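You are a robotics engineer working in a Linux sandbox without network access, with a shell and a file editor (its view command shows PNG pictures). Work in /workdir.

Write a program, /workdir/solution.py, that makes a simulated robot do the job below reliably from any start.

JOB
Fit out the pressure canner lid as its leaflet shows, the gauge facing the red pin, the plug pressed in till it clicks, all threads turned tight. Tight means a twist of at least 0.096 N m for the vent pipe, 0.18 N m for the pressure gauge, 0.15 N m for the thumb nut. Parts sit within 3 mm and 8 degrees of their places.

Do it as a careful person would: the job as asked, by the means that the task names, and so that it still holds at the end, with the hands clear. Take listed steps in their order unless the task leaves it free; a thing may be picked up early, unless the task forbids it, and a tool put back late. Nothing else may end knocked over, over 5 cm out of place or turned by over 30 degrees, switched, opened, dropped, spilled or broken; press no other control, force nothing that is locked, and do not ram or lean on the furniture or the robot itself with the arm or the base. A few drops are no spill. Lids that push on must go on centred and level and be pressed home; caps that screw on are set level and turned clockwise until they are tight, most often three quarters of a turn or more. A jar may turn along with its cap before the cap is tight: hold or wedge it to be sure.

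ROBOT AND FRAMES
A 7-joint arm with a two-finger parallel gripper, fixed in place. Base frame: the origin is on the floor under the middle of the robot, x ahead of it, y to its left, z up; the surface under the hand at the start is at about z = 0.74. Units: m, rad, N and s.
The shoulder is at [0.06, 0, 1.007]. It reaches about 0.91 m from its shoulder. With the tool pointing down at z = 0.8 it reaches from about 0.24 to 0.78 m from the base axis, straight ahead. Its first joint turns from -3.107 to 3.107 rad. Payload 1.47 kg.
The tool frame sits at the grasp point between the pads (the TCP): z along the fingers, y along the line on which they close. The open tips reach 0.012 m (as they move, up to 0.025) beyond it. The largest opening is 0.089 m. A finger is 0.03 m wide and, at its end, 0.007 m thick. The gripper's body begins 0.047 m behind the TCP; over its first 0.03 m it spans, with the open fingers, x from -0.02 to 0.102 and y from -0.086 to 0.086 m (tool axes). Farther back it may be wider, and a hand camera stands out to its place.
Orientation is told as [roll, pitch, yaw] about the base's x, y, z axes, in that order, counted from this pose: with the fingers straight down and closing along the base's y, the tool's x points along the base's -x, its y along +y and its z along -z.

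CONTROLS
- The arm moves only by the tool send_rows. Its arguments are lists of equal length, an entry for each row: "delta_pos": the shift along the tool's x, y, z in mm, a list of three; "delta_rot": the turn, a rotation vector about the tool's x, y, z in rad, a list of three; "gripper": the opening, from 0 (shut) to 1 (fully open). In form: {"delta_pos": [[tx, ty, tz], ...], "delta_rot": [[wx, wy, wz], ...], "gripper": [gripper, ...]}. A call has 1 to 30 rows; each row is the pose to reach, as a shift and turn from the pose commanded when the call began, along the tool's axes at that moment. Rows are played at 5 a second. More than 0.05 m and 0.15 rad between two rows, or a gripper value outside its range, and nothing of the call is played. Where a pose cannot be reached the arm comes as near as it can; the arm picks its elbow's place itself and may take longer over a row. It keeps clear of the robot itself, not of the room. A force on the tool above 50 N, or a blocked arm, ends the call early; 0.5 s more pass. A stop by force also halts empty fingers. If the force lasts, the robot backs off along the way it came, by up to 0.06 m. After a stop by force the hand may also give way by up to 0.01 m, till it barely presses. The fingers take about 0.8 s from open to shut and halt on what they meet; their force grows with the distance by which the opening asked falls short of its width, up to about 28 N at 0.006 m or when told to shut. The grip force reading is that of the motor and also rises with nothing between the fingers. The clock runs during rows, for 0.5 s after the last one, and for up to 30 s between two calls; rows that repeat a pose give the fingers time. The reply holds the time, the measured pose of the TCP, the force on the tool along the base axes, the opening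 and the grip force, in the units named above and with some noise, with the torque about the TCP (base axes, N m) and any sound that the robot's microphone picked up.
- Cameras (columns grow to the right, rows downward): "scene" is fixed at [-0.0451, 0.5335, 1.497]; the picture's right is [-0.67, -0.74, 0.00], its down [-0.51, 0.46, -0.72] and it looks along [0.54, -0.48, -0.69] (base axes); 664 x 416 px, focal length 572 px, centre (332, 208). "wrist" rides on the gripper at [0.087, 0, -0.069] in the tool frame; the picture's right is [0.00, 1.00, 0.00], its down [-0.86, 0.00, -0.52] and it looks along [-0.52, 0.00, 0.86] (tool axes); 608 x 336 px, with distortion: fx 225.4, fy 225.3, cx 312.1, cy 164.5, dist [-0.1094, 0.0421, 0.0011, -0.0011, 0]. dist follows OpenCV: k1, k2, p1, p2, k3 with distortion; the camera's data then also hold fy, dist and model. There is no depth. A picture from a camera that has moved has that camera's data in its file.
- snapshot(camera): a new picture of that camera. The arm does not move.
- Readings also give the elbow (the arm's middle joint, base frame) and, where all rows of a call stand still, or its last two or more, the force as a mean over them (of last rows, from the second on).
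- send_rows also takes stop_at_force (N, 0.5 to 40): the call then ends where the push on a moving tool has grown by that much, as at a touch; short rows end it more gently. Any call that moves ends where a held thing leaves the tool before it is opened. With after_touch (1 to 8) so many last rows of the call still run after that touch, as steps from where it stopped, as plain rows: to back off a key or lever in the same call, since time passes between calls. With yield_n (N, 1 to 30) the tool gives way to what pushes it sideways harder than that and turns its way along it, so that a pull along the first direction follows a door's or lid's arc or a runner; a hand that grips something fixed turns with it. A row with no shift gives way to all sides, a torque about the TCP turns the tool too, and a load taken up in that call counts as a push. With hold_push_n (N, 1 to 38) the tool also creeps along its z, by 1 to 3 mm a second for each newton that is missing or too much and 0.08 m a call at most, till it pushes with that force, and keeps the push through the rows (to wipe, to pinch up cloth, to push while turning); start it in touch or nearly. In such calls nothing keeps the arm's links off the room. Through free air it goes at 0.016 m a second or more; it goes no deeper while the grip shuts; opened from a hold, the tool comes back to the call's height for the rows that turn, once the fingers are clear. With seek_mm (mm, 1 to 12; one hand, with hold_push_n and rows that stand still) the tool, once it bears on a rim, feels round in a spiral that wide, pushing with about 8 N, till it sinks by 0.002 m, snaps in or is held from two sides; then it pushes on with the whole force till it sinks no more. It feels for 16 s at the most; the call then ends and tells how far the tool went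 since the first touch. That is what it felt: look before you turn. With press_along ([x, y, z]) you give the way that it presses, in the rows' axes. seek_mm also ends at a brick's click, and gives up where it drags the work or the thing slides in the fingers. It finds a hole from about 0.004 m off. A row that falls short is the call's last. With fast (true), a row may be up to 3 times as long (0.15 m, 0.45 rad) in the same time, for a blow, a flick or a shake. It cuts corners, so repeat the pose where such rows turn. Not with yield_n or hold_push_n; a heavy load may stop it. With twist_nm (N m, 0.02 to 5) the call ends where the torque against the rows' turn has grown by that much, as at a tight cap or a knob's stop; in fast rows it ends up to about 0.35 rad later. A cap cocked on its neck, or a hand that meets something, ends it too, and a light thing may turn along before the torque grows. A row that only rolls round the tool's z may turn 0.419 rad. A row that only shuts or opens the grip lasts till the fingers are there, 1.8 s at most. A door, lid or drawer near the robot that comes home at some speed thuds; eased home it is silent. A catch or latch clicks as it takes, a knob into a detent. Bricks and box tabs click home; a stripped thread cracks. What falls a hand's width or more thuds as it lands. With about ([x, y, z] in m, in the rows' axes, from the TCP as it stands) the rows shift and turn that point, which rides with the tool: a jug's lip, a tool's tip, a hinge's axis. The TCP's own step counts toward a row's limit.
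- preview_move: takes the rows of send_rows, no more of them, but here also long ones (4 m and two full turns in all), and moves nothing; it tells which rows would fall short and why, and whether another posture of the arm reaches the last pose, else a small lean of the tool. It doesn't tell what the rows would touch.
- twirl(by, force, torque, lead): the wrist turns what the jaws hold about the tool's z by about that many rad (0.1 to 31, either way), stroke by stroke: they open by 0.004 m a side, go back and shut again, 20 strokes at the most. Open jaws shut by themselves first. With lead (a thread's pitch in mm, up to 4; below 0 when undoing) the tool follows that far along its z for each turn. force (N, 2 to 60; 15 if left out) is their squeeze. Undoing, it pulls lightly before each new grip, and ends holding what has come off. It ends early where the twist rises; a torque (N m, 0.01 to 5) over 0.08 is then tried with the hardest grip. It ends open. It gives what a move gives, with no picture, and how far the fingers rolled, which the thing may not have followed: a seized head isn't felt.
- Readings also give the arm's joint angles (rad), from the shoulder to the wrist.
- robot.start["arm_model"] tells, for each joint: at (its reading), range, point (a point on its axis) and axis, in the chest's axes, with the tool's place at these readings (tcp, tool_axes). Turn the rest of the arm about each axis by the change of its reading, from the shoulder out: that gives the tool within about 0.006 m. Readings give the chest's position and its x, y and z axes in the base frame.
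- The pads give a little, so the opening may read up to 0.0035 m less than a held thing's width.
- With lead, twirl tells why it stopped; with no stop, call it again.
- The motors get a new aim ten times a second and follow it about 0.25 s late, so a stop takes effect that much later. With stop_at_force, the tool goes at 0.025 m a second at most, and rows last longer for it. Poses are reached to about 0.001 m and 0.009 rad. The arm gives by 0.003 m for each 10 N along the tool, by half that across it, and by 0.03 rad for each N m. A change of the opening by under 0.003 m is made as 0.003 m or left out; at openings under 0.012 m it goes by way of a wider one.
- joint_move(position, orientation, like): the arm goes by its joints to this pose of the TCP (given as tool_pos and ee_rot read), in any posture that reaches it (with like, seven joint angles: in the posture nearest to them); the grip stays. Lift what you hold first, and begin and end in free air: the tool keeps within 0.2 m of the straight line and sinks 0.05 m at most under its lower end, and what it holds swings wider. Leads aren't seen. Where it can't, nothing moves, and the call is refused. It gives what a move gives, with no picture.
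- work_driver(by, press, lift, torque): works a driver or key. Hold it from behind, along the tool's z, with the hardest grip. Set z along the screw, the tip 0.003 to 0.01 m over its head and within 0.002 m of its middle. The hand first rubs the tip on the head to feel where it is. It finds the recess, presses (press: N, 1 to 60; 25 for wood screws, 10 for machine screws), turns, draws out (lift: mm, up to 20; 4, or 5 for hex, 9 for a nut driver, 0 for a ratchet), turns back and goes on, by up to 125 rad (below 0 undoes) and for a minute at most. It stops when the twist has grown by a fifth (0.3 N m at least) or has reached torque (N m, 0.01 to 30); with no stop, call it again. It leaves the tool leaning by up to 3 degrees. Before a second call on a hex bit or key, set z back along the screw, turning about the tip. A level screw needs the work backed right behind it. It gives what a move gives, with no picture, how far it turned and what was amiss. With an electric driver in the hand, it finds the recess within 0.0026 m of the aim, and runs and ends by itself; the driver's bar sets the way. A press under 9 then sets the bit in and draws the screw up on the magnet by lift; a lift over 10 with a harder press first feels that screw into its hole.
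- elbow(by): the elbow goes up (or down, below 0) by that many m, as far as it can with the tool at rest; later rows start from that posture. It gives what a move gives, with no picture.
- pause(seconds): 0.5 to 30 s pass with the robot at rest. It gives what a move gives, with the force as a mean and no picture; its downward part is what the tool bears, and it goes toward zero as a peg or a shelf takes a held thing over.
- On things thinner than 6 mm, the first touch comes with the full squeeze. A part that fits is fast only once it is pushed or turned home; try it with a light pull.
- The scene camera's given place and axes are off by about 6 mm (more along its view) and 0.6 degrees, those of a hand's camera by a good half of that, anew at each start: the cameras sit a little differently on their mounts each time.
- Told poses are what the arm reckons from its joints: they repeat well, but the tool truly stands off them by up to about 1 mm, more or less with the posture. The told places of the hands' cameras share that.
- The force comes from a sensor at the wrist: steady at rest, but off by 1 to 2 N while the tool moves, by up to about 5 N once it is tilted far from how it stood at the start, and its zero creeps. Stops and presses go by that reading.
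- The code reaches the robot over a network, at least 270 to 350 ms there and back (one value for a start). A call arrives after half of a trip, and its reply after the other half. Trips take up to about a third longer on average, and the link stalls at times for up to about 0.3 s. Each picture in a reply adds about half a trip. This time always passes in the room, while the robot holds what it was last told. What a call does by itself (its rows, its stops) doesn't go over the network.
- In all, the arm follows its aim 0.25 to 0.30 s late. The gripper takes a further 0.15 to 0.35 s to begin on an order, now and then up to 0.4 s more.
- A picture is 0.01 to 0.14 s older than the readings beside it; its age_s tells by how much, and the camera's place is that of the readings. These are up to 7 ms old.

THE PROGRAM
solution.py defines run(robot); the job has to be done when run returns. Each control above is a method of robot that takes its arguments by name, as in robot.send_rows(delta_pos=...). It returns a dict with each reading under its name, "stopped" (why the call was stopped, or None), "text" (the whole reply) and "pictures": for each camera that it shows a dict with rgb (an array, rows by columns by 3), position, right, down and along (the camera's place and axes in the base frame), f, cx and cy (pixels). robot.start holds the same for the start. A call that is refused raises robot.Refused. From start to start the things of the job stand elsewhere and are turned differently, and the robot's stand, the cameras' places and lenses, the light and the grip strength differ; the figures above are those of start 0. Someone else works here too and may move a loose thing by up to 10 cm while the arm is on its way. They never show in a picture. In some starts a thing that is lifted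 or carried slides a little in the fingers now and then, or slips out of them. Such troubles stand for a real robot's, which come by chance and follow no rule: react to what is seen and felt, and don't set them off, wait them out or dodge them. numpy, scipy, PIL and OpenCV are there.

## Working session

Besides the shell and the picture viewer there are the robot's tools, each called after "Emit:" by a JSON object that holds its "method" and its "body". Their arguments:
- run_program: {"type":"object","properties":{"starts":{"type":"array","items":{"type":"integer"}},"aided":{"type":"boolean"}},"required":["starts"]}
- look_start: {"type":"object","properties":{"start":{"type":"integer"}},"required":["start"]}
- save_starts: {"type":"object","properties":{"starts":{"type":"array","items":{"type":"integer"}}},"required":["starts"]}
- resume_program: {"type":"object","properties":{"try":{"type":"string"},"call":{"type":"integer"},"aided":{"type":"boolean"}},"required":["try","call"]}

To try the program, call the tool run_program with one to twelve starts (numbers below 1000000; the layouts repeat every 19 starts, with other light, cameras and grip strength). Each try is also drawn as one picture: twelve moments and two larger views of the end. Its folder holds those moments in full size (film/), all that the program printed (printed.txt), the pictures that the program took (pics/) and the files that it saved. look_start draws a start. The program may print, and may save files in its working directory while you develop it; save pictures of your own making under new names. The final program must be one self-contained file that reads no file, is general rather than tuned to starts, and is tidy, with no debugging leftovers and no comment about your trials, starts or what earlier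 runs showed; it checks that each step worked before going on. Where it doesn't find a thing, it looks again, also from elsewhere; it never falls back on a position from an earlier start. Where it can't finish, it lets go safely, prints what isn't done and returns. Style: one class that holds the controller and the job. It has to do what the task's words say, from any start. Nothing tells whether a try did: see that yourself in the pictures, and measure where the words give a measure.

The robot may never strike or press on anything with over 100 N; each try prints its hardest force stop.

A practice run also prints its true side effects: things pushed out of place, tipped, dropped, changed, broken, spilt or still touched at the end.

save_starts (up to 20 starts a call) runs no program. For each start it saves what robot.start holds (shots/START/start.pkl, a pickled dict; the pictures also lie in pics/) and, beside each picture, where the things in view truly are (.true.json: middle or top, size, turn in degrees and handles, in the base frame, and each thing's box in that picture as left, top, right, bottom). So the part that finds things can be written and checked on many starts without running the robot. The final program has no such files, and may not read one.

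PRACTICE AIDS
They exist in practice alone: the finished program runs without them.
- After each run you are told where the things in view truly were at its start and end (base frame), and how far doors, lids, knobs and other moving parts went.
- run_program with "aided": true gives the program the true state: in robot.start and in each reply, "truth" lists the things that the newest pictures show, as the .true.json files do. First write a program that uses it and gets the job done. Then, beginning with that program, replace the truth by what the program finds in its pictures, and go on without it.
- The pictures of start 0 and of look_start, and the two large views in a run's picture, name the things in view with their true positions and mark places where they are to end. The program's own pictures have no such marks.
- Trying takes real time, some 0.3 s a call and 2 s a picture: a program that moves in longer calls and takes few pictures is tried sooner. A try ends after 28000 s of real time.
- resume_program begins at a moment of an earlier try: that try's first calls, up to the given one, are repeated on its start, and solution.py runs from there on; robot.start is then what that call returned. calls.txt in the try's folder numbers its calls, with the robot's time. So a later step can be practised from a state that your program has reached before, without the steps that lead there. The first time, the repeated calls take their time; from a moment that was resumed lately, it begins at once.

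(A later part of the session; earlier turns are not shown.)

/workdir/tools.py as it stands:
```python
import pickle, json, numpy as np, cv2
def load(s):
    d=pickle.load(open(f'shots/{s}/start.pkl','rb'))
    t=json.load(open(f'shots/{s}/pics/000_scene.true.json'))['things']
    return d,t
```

View /workdir/tmp/a.png

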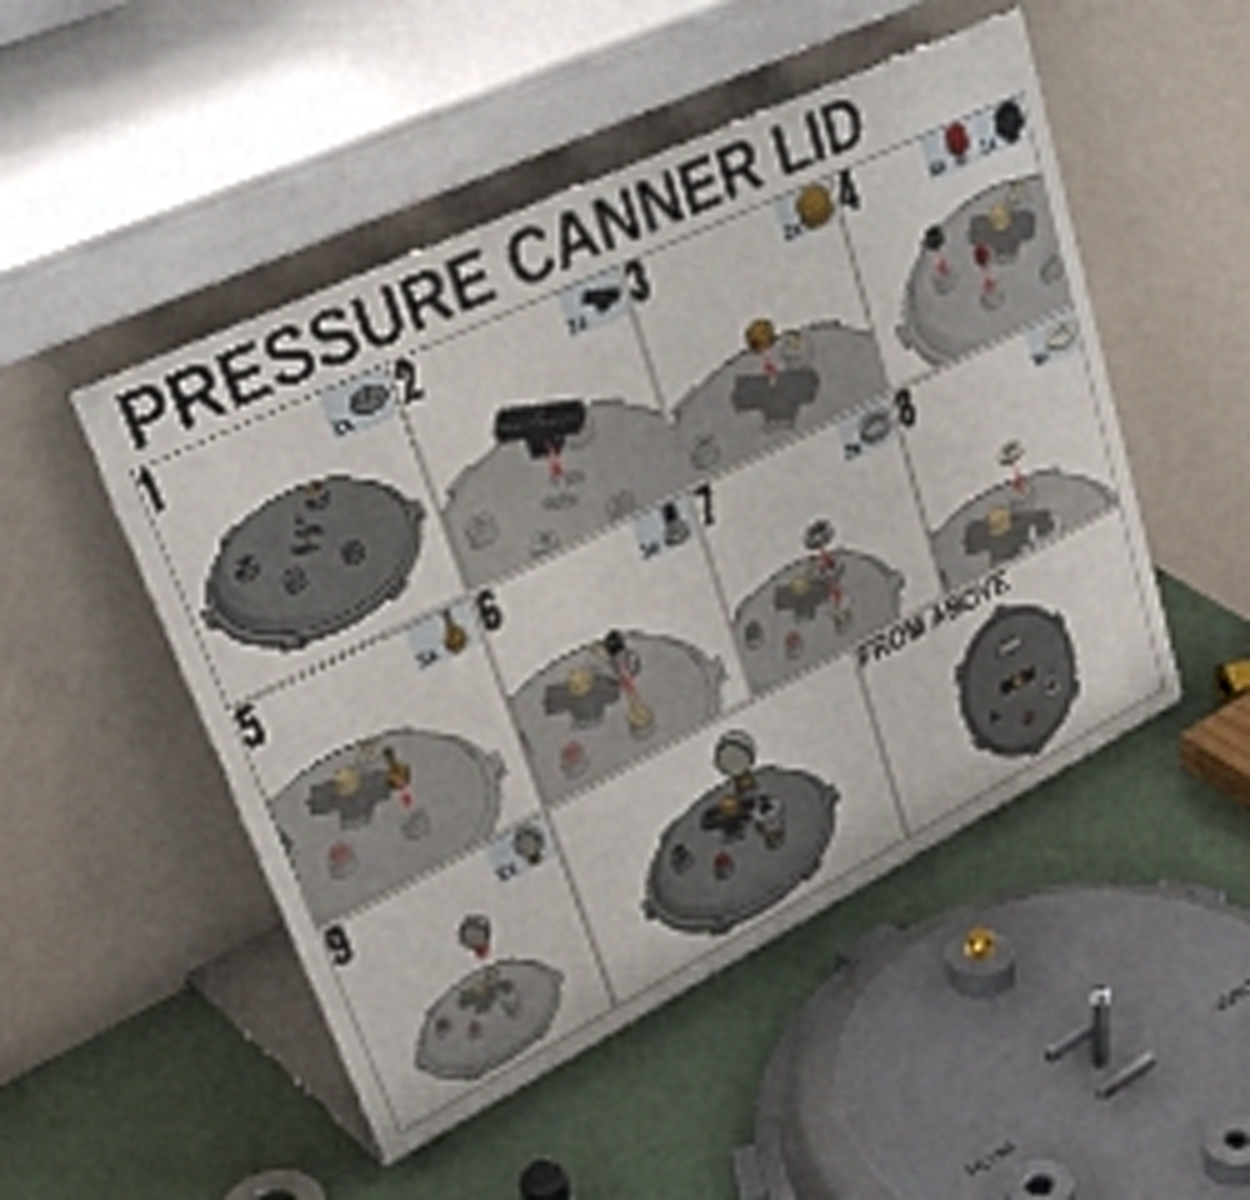

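View /workdir/tmp/b.png

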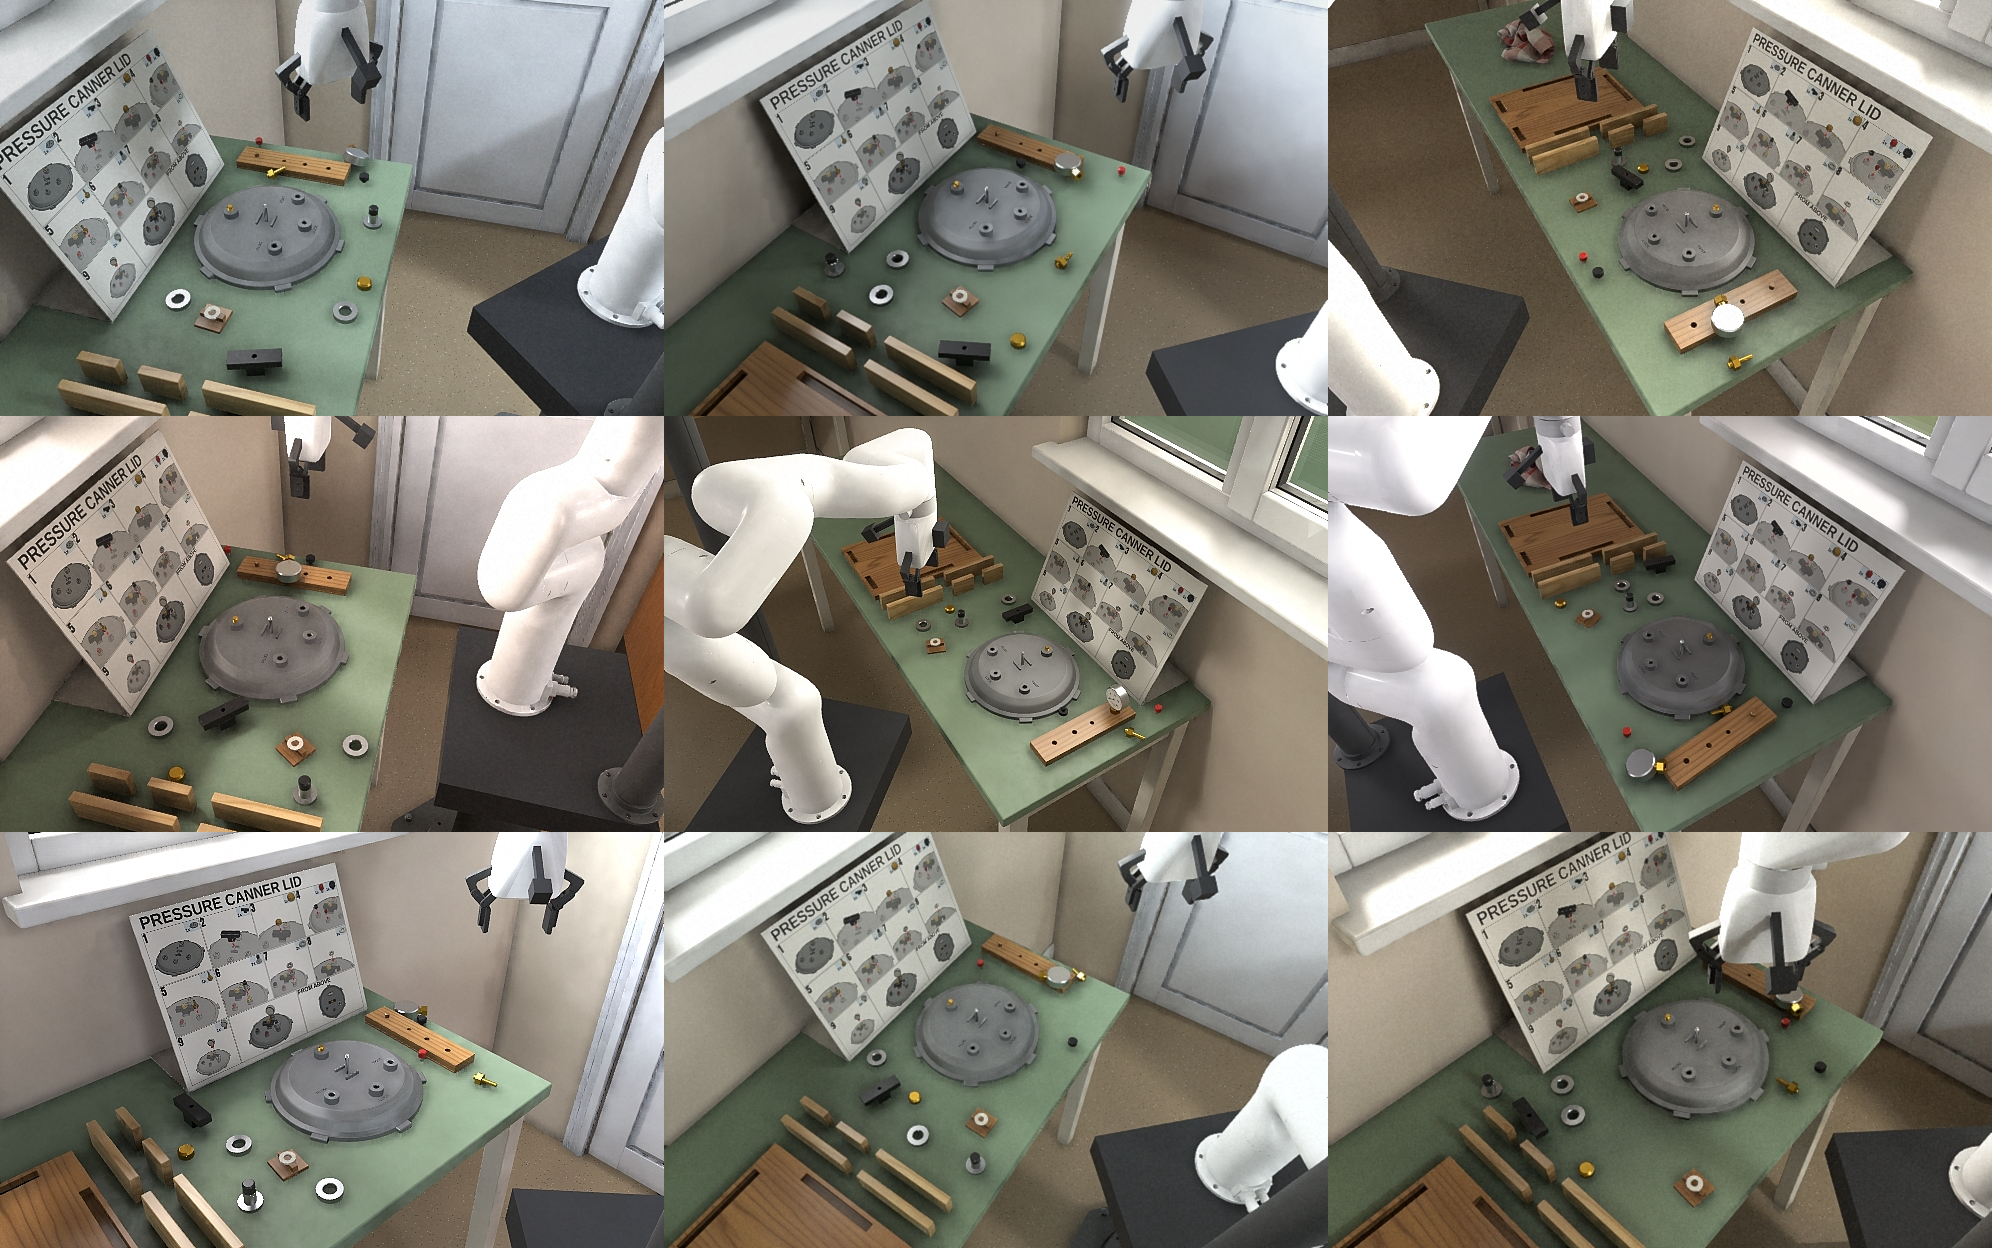

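View /workdir/tmp/c.png

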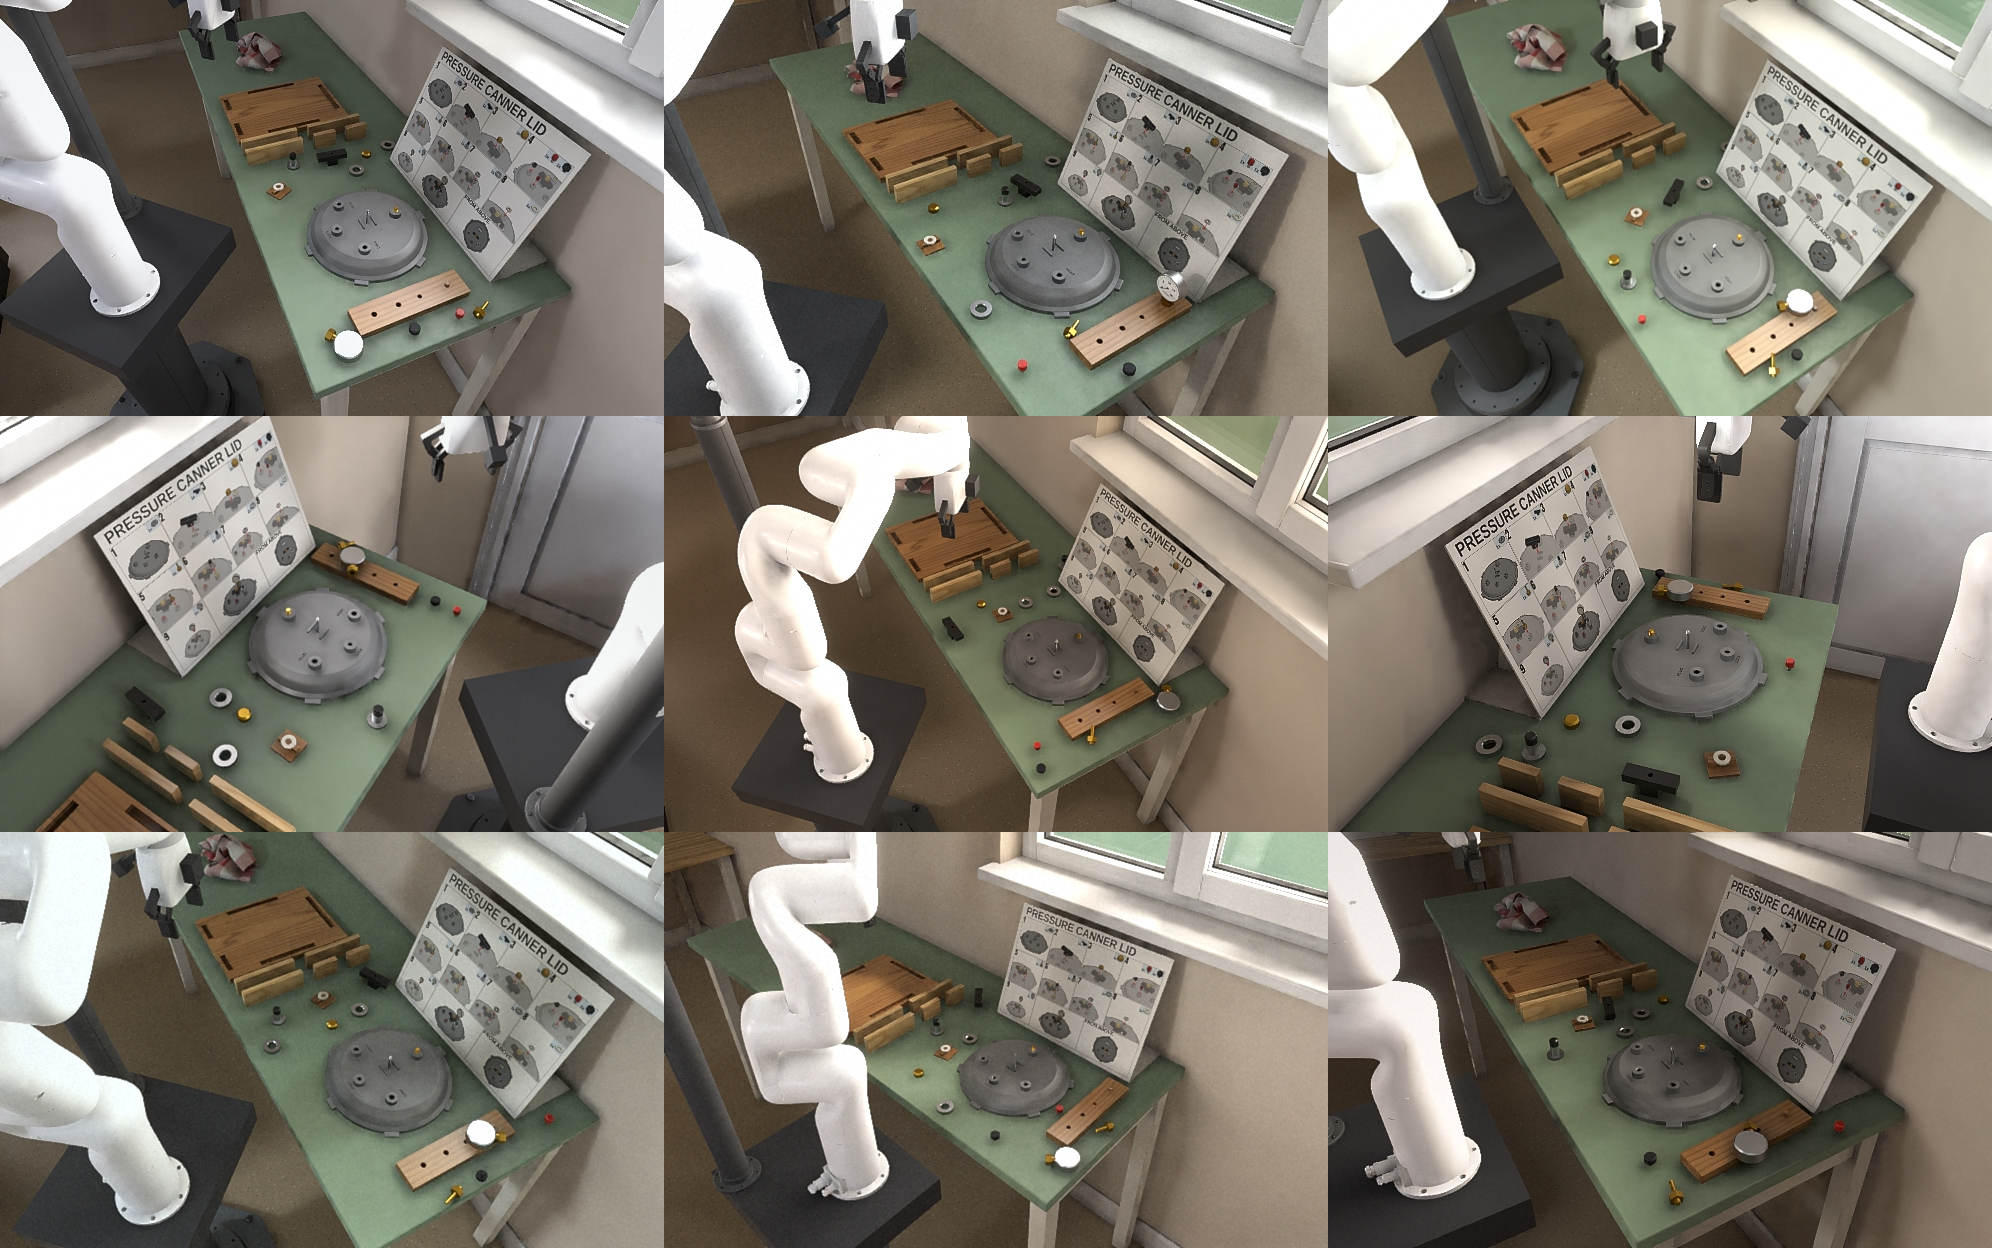

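```bash
cd /workdir; sed -n 120,400p tmp/all.txt | grep -v rail
```

```text
    pressure gauge [0.627, 0.337, 0.75] [0.052, 0.02, 0.069] 179.0 90 [0.74, 0.76]
    fittings board [0.527, 0.329, 0.753] [0.056, 0.23, 0.027] -45.0 0 [0.74, 0.767]
    pressure canner lid [0.371, 0.456, 0.776] [0.26, 0.278, 0.072] -45.0 0 [0.74, 0.812]
8 [0.4079, 0.082, 1.0636] [0.0, 0.0, 0.0] [-0.1691  0.4605  1.5516] [-0.0, -0.0001, 1.0069]
    lid handle [0.319, 0.591, 0.756] [0.076, 0.022, 0.032] -63.0 0 [0.74, 0.772]
    lock pin [0.624, 0.347, 0.751] [0.015, 0.015, 0.022] -172.0 0 [0.74, 0.762]
    regulator weight [0.149, 0.438, 0.76] [0.034, 0.032, 0.04] 87.0 0 [0.74, 0.78]
    weight ring [0.222, 0.531, 0.744] [0.038, 0.038, 0.009] 138.0 0 [0.74, 0.749]
    weight ring [0.408, 0.596, 0.744] [0.038, 0.038, 0.009] -171.0 0 [0.74, 0.749]
    gauge washer [0.228, 0.414, 0.756] [0.024, 0.023, 0.003] -46.0 0 [0.755, 0.758]
    thumb nut [0.302, 0.53, 0.746] [0.024, 0.024, 0.013] 166.0 0 [0.74, 0.753]
    safety plug [0.368, 0.199, 0.749] [0.02, 0.02, 0.019] 0.0 0 [0.74, 0.759]
    vent pipe [0.553, 0.13, 0.75] [0.022, 0.019, 0.042] 112.0 90 [0.74, 0.759]
    pressure gauge [0.539, 0.194, 0.768] [0.052, 0.02, 0.069] -20.0 90 [0.758, 0.778]
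    fittings board [0.613, 0.238, 0.753] [0.056, 0.23, 0.027] -48.0 0 [0.74, 0.767]
    pressure canner lid [0.442, 0.385, 0.776] [0.26, 0.278, 0.072] -45.0 0 [0.74, 0.812]
9 [0.2198, 0.3719, 1.033] [0.0, 0.0, 0.0] [-0.2933  0.5227  1.5245] [-0.0001, -0.0001, 1.007]
    lid handle [0.201, 0.697, 0.756] [0.076, 0.022, 0.032] -145.0 0 [0.74, 0.772]
    lock pin [0.39, 0.25, 0.751] [0.015, 0.015, 0.022] -153.0 0 [0.74, 0.762]
    regulator weight [0.274, 0.771, 0.76] [0.034, 0.032, 0.04] 151.0 0 [0.74, 0.78]
    weight ring [0.214, 0.632, 0.744] [0.038, 0.038, 0.009] -37.0 0 [0.74, 0.749]
    weight ring [0.277, 0.652, 0.744] [0.038, 0.038, 0.009] -54.0 0 [0.74, 0.749]
    gauge washer [0.08, 0.447, 0.756] [0.024, 0.023, 0.003] -52.0 0 [0.755, 0.758]
    thumb nut [0.116, 0.607, 0.746] [0.024, 0.024, 0.013] -47.0 0 [0.74, 0.753]
    safety plug [0.287, 0.209, 0.749] [0.02, 0.02, 0.019] 33.0 0 [0.74, 0.759]
    vent pipe [0.255, 0.273, 0.75] [0.022, 0.019, 0.042] 138.0 90 [0.74, 0.759]
    pressure gauge [0.438, 0.233, 0.768] [0.052, 0.02, 0.069] 105.0 90 [0.758, 0.778]
    pressure canner lid [0.336, 0.421, 0.776] [0.26, 0.278, 0.072] -45.0 0 [0.74, 0.812]
    washer rest [0.08, 0.447, 0.747] [0.044, 0.044, 0.015] -52.0 0 [0.74, 0.755]
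    canner lid leaflet [0.504, 0.59, 0.883] [0.42, 0.145, 0.287] -45.0 0 [0.74, 1.027]
    fittings board [0.505, 0.282, 0.753] [0.056, 0.23, 0.027] -44.0 0 [0.74, 0.767]
10 [0.0278, 0.4699, 1.028] [-0.002, -0.002, 0.005] [ 0.6204 -0.2946  1.445 ] [0.0001, -0.0001, 1.007]
    lid handle [0.278, 0.511, 0.756] [0.076, 0.022, 0.032] -141.0 0 [0.74, 0.772]
    lock pin [0.666, 0.184, 0.751] [0.015, 0.015, 0.022] -167.0 0 [0.74, 0.762]
    regulator weight [0.192, 0.462, 0.76] [0.034, 0.032, 0.04] -61.0 0 [0.74, 0.78]
    weight ring [0.348, 0.502, 0.744] [0.038, 0.038, 0.009] 127.0 0 [0.74, 0.749]
    weight ring [0.39, 0.632, 0.744] [0.038, 0.038, 0.009] 179.0 0 [0.74, 0.749]
    gauge washer [0.203, 0.361, 0.756] [0.024, 0.023, 0.003] -15.0 0 [0.755, 0.758]
    thumb nut [0.35, 0.574, 0.746] [0.024, 0.024, 0.013] -149.0 0 [0.74, 0.753]
    safety plug [0.599, 0.124, 0.749] [0.02, 0.02, 0.019] 87.0 0 [0.74, 0.759]
    vent pipe [0.702, 0.212, 0.75] [0.022, 0.019, 0.042] 161.0 90 [0.74, 0.759]
    pressure gauge [0.494, 0.052, 0.75] [0.052, 0.02, 0.069] 79.0 90 [0.74, 0.76]
    towel holder [0.046, 0.682, 0.749] [0.254, 0.324, 0.018] -45.0 0 [0.74, 0.758]
    washer rest [0.203, 0.361, 0.747] [0.044, 0.044, 0.015] -15.0 0 [0.74, 0.755]
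11 [0.1412, 0.3956, 1.0816] [-0.002, 0.0, -0.002] [ 0.4922 -0.357   1.4747] [0.0002, 0.0001, 1.007]
    lid handle [0.352, 0.591, 0.756] [0.076, 0.022, 0.032] 147.0 0 [0.74, 0.772]
    lock pin [0.429, 0.133, 0.751] [0.015, 0.015, 0.022] -45.0 0 [0.74, 0.762]
    regulator weight [0.314, 0.55, 0.76] [0.034, 0.032, 0.04] -17.0 0 [0.74, 0.78]
    weight ring [0.337, 0.236, 0.744] [0.038, 0.038, 0.009] 71.0 0 [0.74, 0.749]
    weight ring [0.395, 0.726, 0.744] [0.038, 0.038, 0.009] 77.0 0 [0.74, 0.749]
    gauge washer [0.197, 0.376, 0.756] [0.024, 0.023, 0.003] -45.0 0 [0.755, 0.758]
    thumb nut [0.168, 0.486, 0.746] [0.024, 0.024, 0.013] -143.0 0 [0.74, 0.753]
    safety plug [0.594, 0.166, 0.749] [0.02, 0.02, 0.019] -109.0 0 [0.74, 0.759]
    vent pipe [0.498, 0.226, 0.75] [0.022, 0.019, 0.042] 159.0 90 [0.74, 0.759]
    pressure gauge [0.654, 0.315, 0.792] [0.052, 0.02, 0.069] -45.0 0 [0.758, 0.827]
    washer rest [0.197, 0.376, 0.747] [0.044, 0.044, 0.015] -45.0 0 [0.74, 0.755]
    pressure canner lid [0.442, 0.385, 0.776] [0.26, 0.278, 0.072] -45.0 0 [0.74, 0.812]
12 [0.0677, 0.4716, 1.0663] [0.0, 0.0, -0.002] [0.7831 0.0671 1.6507] [0.0001, -0.0, 1.007]
    lid handle [0.145, 0.517, 0.756] [0.076, 0.022, 0.032] 123.0 0 [0.74, 0.772]
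    lock pin [0.377, 0.29, 0.751] [0.015, 0.015, 0.022] 177.0 0 [0.74, 0.762]
    regulator weight [0.284, 0.313, 0.76] [0.034, 0.032, 0.04] 89.0 0 [0.74, 0.78]
    weight ring [0.146, 0.605, 0.744] [0.038, 0.038, 0.009] 21.0 0 [0.74, 0.749]
    weight ring [0.079, 0.727, 0.744] [0.038, 0.038, 0.009] 42.0 0 [0.74, 0.749]
    gauge washer [0.145, 0.416, 0.756] [0.024, 0.023, 0.003] 34.0 0 [0.755, 0.758]
    thumb nut [0.222, 0.314, 0.746] [0.024, 0.024, 0.013] -18.0 0 [0.74, 0.753]
    safety plug [0.59, 0.496, 0.749] [0.02, 0.02, 0.019] 164.0 0 [0.74, 0.759]
    vent pipe [0.582, 0.445, 0.755] [0.022, 0.019, 0.042] -122.0 66 [0.738, 0.772]
    pressure gauge [0.513, 0.556, 0.768] [0.052, 0.02, 0.069] 160.0 90 [0.758, 0.778]
    washer rest [0.145, 0.416, 0.747] [0.044, 0.044, 0.015] 34.0 0 [0.74, 0.755]
13 [0.4118, 0.1729, 1.0126] [0.0, 0.003, 0.0] [-0.3573  0.57    1.5916] [0.0001, 0.0001, 1.0069]
    lid handle [0.213, 0.771, 0.756] [0.076, 0.022, 0.032] -140.0 0 [0.74, 0.772]
    lock pin [0.311, 0.178, 0.751] [0.015, 0.015, 0.022] -149.0 0 [0.74, 0.762]
    regulator weight [0.114, 0.391, 0.76] [0.034, 0.032, 0.04] 42.0 0 [0.74, 0.78]
    weight ring [0.211, 0.646, 0.744] [0.038, 0.038, 0.009] -26.0 0 [0.74, 0.749]
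    weight ring [0.098, 0.649, 0.744] [0.038, 0.038, 0.009] -82.0 0 [0.74, 0.749]
    gauge washer [0.097, 0.545, 0.756] [0.024, 0.023, 0.003] -50.0 0 [0.755, 0.758]
    thumb nut [0.169, 0.61, 0.746] [0.024, 0.024, 0.013] -51.0 0 [0.74, 0.753]
    safety plug [0.348, 0.209, 0.749] [0.02, 0.02, 0.019] 75.0 0 [0.74, 0.759]
    vent pipe [0.548, 0.346, 0.75] [0.022, 0.019, 0.042] 15.0 90 [0.74, 0.759]
    pressure gauge [0.477, 0.348, 0.768] [0.052, 0.02, 0.069] 76.0 90 [0.758, 0.778]
    fittings board [0.456, 0.329, 0.753] [0.056, 0.23, 0.027] -45.0 0 [0.74, 0.767]
    pressure canner lid [0.3, 0.456, 0.776] [0.26, 0.278, 0.072] -45.0 0 [0.74, 0.812]
14 [0.1735, 0.4767, 1.0436] [-0.002, -0.002, 0.003] [ 0.5577 -0.5067  1.8499] [0.0002, 0.0002, 1.007]
    lid handle [0.175, 0.393, 0.756] [0.076, 0.022, 0.032] 138.0 0 [0.74, 0.772]
    lock pin [0.457, 0.128, 0.751] [0.015, 0.015, 0.022] -148.0 0 [0.74, 0.762]
    regulator weight [0.397, 0.723, 0.76] [0.034, 0.032, 0.04] -157.0 0 [0.74, 0.78]
    weight ring [0.391, 0.612, 0.744] [0.038, 0.038, 0.009] -50.0 0 [0.74, 0.749]
    weight ring [0.327, 0.549, 0.744] [0.038, 0.038, 0.009] 133.0 0 [0.74, 0.749]
    gauge washer [0.278, 0.493, 0.756] [0.024, 0.023, 0.003] -50.0 0 [0.755, 0.758]
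    thumb nut [0.213, 0.514, 0.746] [0.024, 0.024, 0.013] 144.0 0 [0.74, 0.753]
    safety plug [0.476, 0.08, 0.749] [0.02, 0.02, 0.019] 60.0 0 [0.74, 0.759]
    vent pipe [0.566, 0.188, 0.755] [0.022, 0.019, 0.042] -171.0 67 [0.738, 0.772]
    pressure gauge [0.717, 0.329, 0.75] [0.052, 0.02, 0.069] 10.0 90 [0.74, 0.76]
    washer rest [0.278, 0.493, 0.747] [0.044, 0.044, 0.015] -50.0 0 [0.74, 0.755]
15 [0.4414, 0.0186, 1.0861] [0.002, -0.002, -0.002] [0.2448 0.7378 1.3827] [-0.0001, 0.0, 1.007]
    lid handle [0.443, 0.282, 0.756] [0.076, 0.022, 0.032] 3.0 0 [0.74, 0.772]
    lock pin [0.316, -0.034, 0.751] [0.015, 0.015, 0.022] 100.0 0 [0.74, 0.762]
    regulator weight [0.627, 0.282, 0.76] [0.034, 0.032, 0.04] 69.0 0 [0.74, 0.78]
    weight ring [0.519, 0.188, 0.744] [0.038, 0.038, 0.009] -58.0 0 [0.74, 0.749]
    weight ring [0.694, 0.296, 0.744] [0.038, 0.038, 0.009] 2.0 0 [0.74, 0.749]
    gauge washer [0.366, 0.207, 0.756] [0.024, 0.023, 0.003] -62.0 0 [0.755, 0.758]
    thumb nut [0.603, 0.211, 0.746] [0.024, 0.024, 0.013] -62.0 0 [0.74, 0.753]
    safety plug [0.632, -0.24, 0.749] [0.02, 0.02, 0.019] -1.0 0 [0.74, 0.759]
    vent pipe [0.474, -0.246, 0.75] [0.022, 0.019, 0.042] 101.0 90 [0.74, 0.759]
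    pressure gauge [0.57, -0.165, 0.768] [0.052, 0.02, 0.069] -70.0 90 [0.758, 0.778]
    pressure canner lid [0.485, 0.01, 0.776] [0.26, 0.278, 0.072] -90.0 0 [0.74, 0.812]
    canner lid leaflet [0.724, 0.01, 0.883] [0.42, 0.145, 0.287] -90.0 0 [0.74, 1.027]
    washer rest [0.366, 0.207, 0.747] [0.044, 0.044, 0.015] -62.0 0 [0.74, 0.755]
    fittings board [0.505, -0.19, 0.753] [0.056, 0.23, 0.027] -90.0 0 [0.74, 0.767]
16 [-0.0019, 0.3867, 1.0392] [0.0, 0.0, 0.0] [ 0.4693 -0.256   1.5999] [0.0, 0.0001, 1.0072]
    lid handle [0.318, 0.605, 0.756] [0.076, 0.022, 0.032] 158.0 0 [0.74, 0.772]
    lock pin [0.722, 0.331, 0.751] [0.015, 0.015, 0.022] -162.0 0 [0.74, 0.762]
    regulator weight [0.134, 0.437, 0.76] [0.034, 0.032, 0.04] 135.0 0 [0.74, 0.78]
    weight ring [0.304, 0.513, 0.744] [0.038, 0.038, 0.009] 13.0 0 [0.74, 0.749]
    weight ring [0.149, 0.36, 0.744] [0.038, 0.038, 0.009] 163.0 0 [0.74, 0.749]
    gauge washer [0.215, 0.524, 0.756] [0.024, 0.023, 0.003] -30.0 0 [0.755, 0.758]
    thumb nut [0.257, 0.454, 0.746] [0.024, 0.024, 0.013] 10.0 0 [0.74, 0.753]
    safety plug [0.613, 0.184, 0.749] [0.02, 0.02, 0.019] -125.0 180 [0.74, 0.759]
    vent pipe [0.569, 0.133, 0.75] [0.022, 0.019, 0.042] -31.0 90 [0.74, 0.759]
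    pressure gauge [0.607, 0.254, 0.768] [0.052, 0.02, 0.069] -82.0 90 [0.758, 0.778]
    washer rest [0.215, 0.524, 0.747] [0.044, 0.044, 0.015] -30.0 0 [0.74, 0.755]
    towel holder [0.01, 0.718, 0.749] [0.254, 0.324, 0.018] -45.0 0 [0.74, 0.758]
17 [0.3879, 0.3669, 1.0598] [0.0, 0.0, 0.0] [-0.2715 -0.6962  1.6438] [0.0, 0.0001, 1.0069]
    lid handle [0.644, 0.233, 0.756] [0.076, 0.022, 0.032] -137.0 0 [0.74, 0.772]
    lock pin [0.461, -0.192, 0.751] [0.015, 0.015, 0.022] -76.0 0 [0.74, 0.762]
    regulator weight [0.48, 0.225, 0.76] [0.034, 0.032, 0.04] 116.0 0 [0.74, 0.78]
    weight ring [0.302, 0.004, 0.744] [0.038, 0.038, 0.009] -39.0 0 [0.74, 0.749]
    weight ring [0.513, 0.137, 0.744] [0.038, 0.038, 0.009] -116.0 0 [0.74, 0.749]
    gauge washer [0.435, 0.144, 0.756] [0.024, 0.023, 0.003] -78.0 0 [0.755, 0.758]
    thumb nut [0.338, 0.133, 0.746] [0.024, 0.024, 0.013] 177.0 0 [0.74, 0.753]
    safety plug [0.312, -0.139, 0.749] [0.02, 0.02, 0.019] -1.0 0 [0.74, 0.759]
    vent pipe [0.487, -0.294, 0.75] [0.022, 0.019, 0.042] -115.0 90 [0.74, 0.759]
    pressure gauge [0.358, -0.282, 0.75] [0.052, 0.02, 0.069] 42.0 90 [0.74, 0.76]
    towel holder [0.465, 0.5, 0.749] [0.254, 0.324, 0.018] -90.0 0 [0.74, 0.758]
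18 [0.2616, 0.3723, 1.0725] [0.0, 0.0, -0.002] [ 0.0642 -0.6649  1.3623] [0.0001, -0.0001, 1.007]
    lid handle [0.477, 0.266, 0.756] [0.076, 0.022, 0.032] 71.0 0 [0.74, 0.772]
    lock pin [0.646, -0.254, 0.751] [0.015, 0.015, 0.022] -18.0 0 [0.74, 0.762]
    regulator weight [0.322, 0.187, 0.76] [0.034, 0.032, 0.04] 110.0 0 [0.74, 0.78]
    weight ring [0.542, 0.234, 0.744] [0.038, 0.038, 0.009] -7.0 0 [0.74, 0.749]
    weight ring [0.478, 0.187, 0.744] [0.038, 0.038, 0.009] -101.0 0 [0.74, 0.749]
    gauge washer [0.414, 0.263, 0.756] [0.024, 0.023, 0.003] -101.0 0 [0.755, 0.758]
    thumb nut [0.615, 0.263, 0.746] [0.024, 0.024, 0.013] 3.0 0 [0.74, 0.753]
    safety plug [0.345, -0.158, 0.749] [0.02, 0.02, 0.019] 177.0 0 [0.74, 0.759]
    vent pipe [0.344, -0.23, 0.75] [0.022, 0.019, 0.042] 163.0 90 [0.74, 0.759]
    pressure gauge [0.487, -0.219, 0.768] [0.052, 0.02, 0.069] -37.0 90 [0.758, 0.778]
    washer rest [0.414, 0.263, 0.747] [0.044, 0.044, 0.015] -101.0 0 [0.74, 0.755]
    towel holder [0.465, 0.55, 0.749] [0.254, 0.324, 0.018] -90.0 0 [0.74, 0.758]
```

Emit:
{"method": "look_start", "body": {"start": 5}}

```text
time: 0.0
tool_pos: [0.1754, 0.338, 1.0228]
ee_rot: [-0.002, 0.0, 0.001]
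wrist_force: [0.0, 0.0, 0.0]
moment: [0.0, 0.0, 0.0]
grip_width: 0.0888
gripper_force: 0.2
joint angles: [1.244, -0.41, -0.002, 2.279, -0.002, 1.272, -1.899]
elbow: [0.0378, -0.0649, 1.2969]
chest position: [0.0001, -0.0001, 1.0069]
chest axes: [[1.0, 0.0002, 0.0], [-0.0002, 1.0, 0.0], [0.0, 0.0, 1.0]]
pictures: runs/002_start5/pics/000_scene.png, runs/002_start5/pics/000_wrist.png
```

View /workdir/runs/002_start5/pics/000_scene.png

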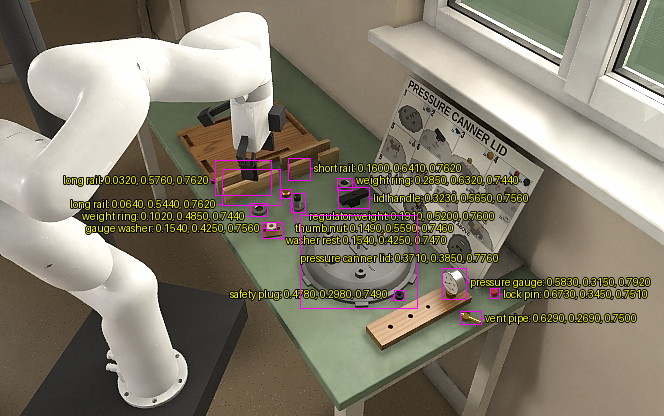

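```bash
cd /workdir; ls -R runs | head; python3 -c "
from tools import *
ims=[cv2.imread(f'shots/{s}/pics/000_wrist.png') for s in range(0,12)]
cv2.imwrite('tmp/b.png',np.vstack([np.hstack(ims[i*3:i*3+3]) for i in range(4)]))
for s in range(19):
    d,t=load(s)
    p=d['pictures']['wrist']; print(s,p['f'],p['fy'],p['cx'],p['cy'],p['dist'],p['rgb'].shape,np.round(p['position']-d['tool_pos'],4),p['along'], d['pictures']['scene']['f'],d['pictures']['scene']['rgb'].shape, d['joint angles'])
"; pip list 2>/dev/null
```

```text
runs:
002_start5

runs/002_start5:
pics

runs/002_start5/pics:
000_scene.json
000_scene.png
000_wrist.json
0 225.4 225.3 312.1 164.5 [-0.1094  0.0421  0.0011 -0.0011  0.    ] (336, 608, 3) [-0.0859  0.0004  0.0696] [ 5.168e-01  3.000e-04 -8.561e-01] 571.5 (416, 664, 3) [-0.347, 0.017, -0.122, 1.943, 0.003, 1.182, 2.67]
1 225.4 225.3 312.1 164.5 [-0.1094  0.0421  0.0011 -0.0011  0.    ] (336, 608, 3) [-0.0867  0.0008  0.0699] [ 0.5179 -0.0012 -0.8555] 549.8 (416, 664, 3) [0.658, 0.035, 0.049, 1.892, -0.002, 1.215, -2.435]
2 225.4 225.3 312.1 164.5 [-0.1094  0.0421  0.0011 -0.0011  0.    ] (336, 608, 3) [-0.0873 -0.0005  0.069 ] [ 0.517   0.0013 -0.8559] 556.9 (416, 664, 3) [1.644, -0.588, -1.04, 2.114, -0.508, 1.379, -2.347]
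3 225.4 225.3 312.1 164.5 [-0.1094  0.0421  0.0011 -0.0011  0.    ] (336, 608, 3) [-0.0874  0.0004  0.0694] [ 5.169e-01 -1.000e-04 -8.560e-01] 507.5 (416, 664, 3) [1.084, -0.058, 0.035, 1.808, 0.003, 1.391, -2.023]
4 225.4 225.3 312.1 164.5 [-0.1094  0.0421  0.0011 -0.0011  0.    ] (336, 608, 3) [-0.0861  0.0007  0.0695] [ 0.5175 -0.0009 -0.8557] 560.8 (416, 664, 3) [-0.824, -0.194, 0.438, 2.131, 0.089, 1.187, 2.716]
5 225.4 225.3 312.1 164.5 [-0.1094  0.0421  0.0011 -0.0011  0.    ] (336, 608, 3) [-0.0859  0.      0.0696] [ 0.5183 -0.0012 -0.8552] 571.5 (416, 664, 3) [1.244, -0.41, -0.002, 2.279, -0.002, 1.272, -1.899]
6 225.4 225.3 312.1 164.5 [-0.1094  0.0421  0.0011 -0.0011  0.    ] (336, 608, 3) [-0.0866 -0.0004  0.0698] [ 0.5169 -0.     -0.8561] 480.2 (416, 664, 3) [0.775, -0.079, 0.002, 2.028, 0.002, 1.192, -2.367]
7 225.4 225.3 312.1 164.5 [-0.1094  0.0421  0.0011 -0.0011  0.    ] (336, 608, 3) [-0.0873 -0.0001  0.0697] [ 5.155e-01  5.000e-04 -8.569e-01] 571.5 (416, 664, 3) [0.572, -0.096, -0.11, 2.026, -0.01, 1.213, -2.676]
8 225.4 225.3 312.1 164.5 [-0.1094  0.0421  0.0011 -0.0011  0.    ] (336, 608, 3) [-0.0867 -0.0009  0.0695] [ 5.177e-01  4.000e-04 -8.556e-01] 484.2 (416, 664, 3) [1.489, -0.784, -0.859, 2.128, -0.565, 1.588, -2.351]
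9 225.4 225.3 312.1 164.5 [-0.1094  0.0421  0.0011 -0.0011  0.    ] (336, 608, 3) [-0.0861  0.0005  0.0695] [ 0.5168  0.0013 -0.8562] 559.8 (416, 664, 3) [1.185, -0.25, -0.017, 2.112, -0.005, 1.279, -1.972]
10 225.4 225.3 312.1 164.5 [-0.1094  0.0421  0.0011 -0.0011  0.    ] (336, 608, 3) [-0.0864 -0.0004  0.0694] [ 0.5189  0.0029 -0.8549] 430.2 (416, 664, 3) [1.63, -0.024, 0.01, 1.892, -0.002, 1.274, -1.506]
11 225.4 225.3 312.1 164.5 [-0.1094  0.0421  0.0011 -0.0011  0.    ] (336, 608, 3) [-0.0863 -0.0004  0.0697] [ 0.5167 -0.0016 -0.8562] 529.5 (416, 664, 3) [1.342, -0.251, 0.023, 1.976, 0.005, 1.419, -1.777]
12 225.4 225.3 312.1 164.5 [-0.1094  0.0421  0.0011 -0.0011  0.    ] (336, 608, 3) [-0.0858  0.0005  0.0695] [ 0.5169 -0.0019 -0.856 ] 510.4 (416, 664, 3) [1.494, -0.026, 0.059, 1.785, 0.002, 1.382, -1.588]
13 225.4 225.3 312.1 164.5 [-0.1094  0.0421  0.0011 -0.0011  0.    ] (336, 608, 3) [-0.0861 -0.0003  0.0698] [ 5.151e-01 -8.000e-04 -8.571e-01] 571.5 (416, 664, 3) [1.279, -0.391, -0.712, 2.194, -0.262, 1.262, -2.454]
14 225.4 225.3 312.1 164.5 [-0.1094  0.0421  0.0011 -0.0011  0.    ] (336, 608, 3) [-0.0863 -0.0005  0.0694] [ 0.5179 -0.001  -0.8555] 571.5 (416, 664, 3) [1.335, 0.037, 0.003, 1.778, -0.003, 1.328, -1.806]
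15 225.4 225.3 312.1 164.5 [-0.1094  0.0421  0.0011 -0.0011  0.    ] (336, 608, 3) [-0.086   0.0004  0.0696] [ 5.181e-01  5.000e-04 -8.553e-01] 571.5 (416, 664, 3) [1.408, -0.731, -0.927, 1.991, -0.565, 1.63, -2.552]
16 225.4 225.3 312.1 164.5 [-0.1094  0.0421  0.0011 -0.0011  0.    ] (336, 608, 3) [-0.0871 -0.0005  0.0696] [ 5.155e-01 -6.000e-04 -8.569e-01] 508.2 (416, 664, 3) [1.712, -0.295, 0.016, 2.136, 0.005, 1.302, -1.417]
17 225.4 225.3 312.1 164.5 [-0.1094  0.0421  0.0011 -0.0011  0.    ] (336, 608, 3) [-0.0867  0.0009  0.0696] [ 5.177e-01 -5.000e-04 -8.556e-01] 571.5 (416, 664, 3) [0.834, 0.044, 0.007, 1.724, 0.0, 1.374, -2.299]
18 225.4 225.3 312.1 164.5 [-0.1094  0.0421  0.0011 -0.0011  0.    ] (336, 608, 3) [-0.0865 -0.0007  0.0696] [ 5.174e-01 -5.000e-04 -8.557e-01] 533.5 (416, 664, 3) [1.059, -0.188, 0.014, 1.941, 0.003, 1.391, -2.068]
```

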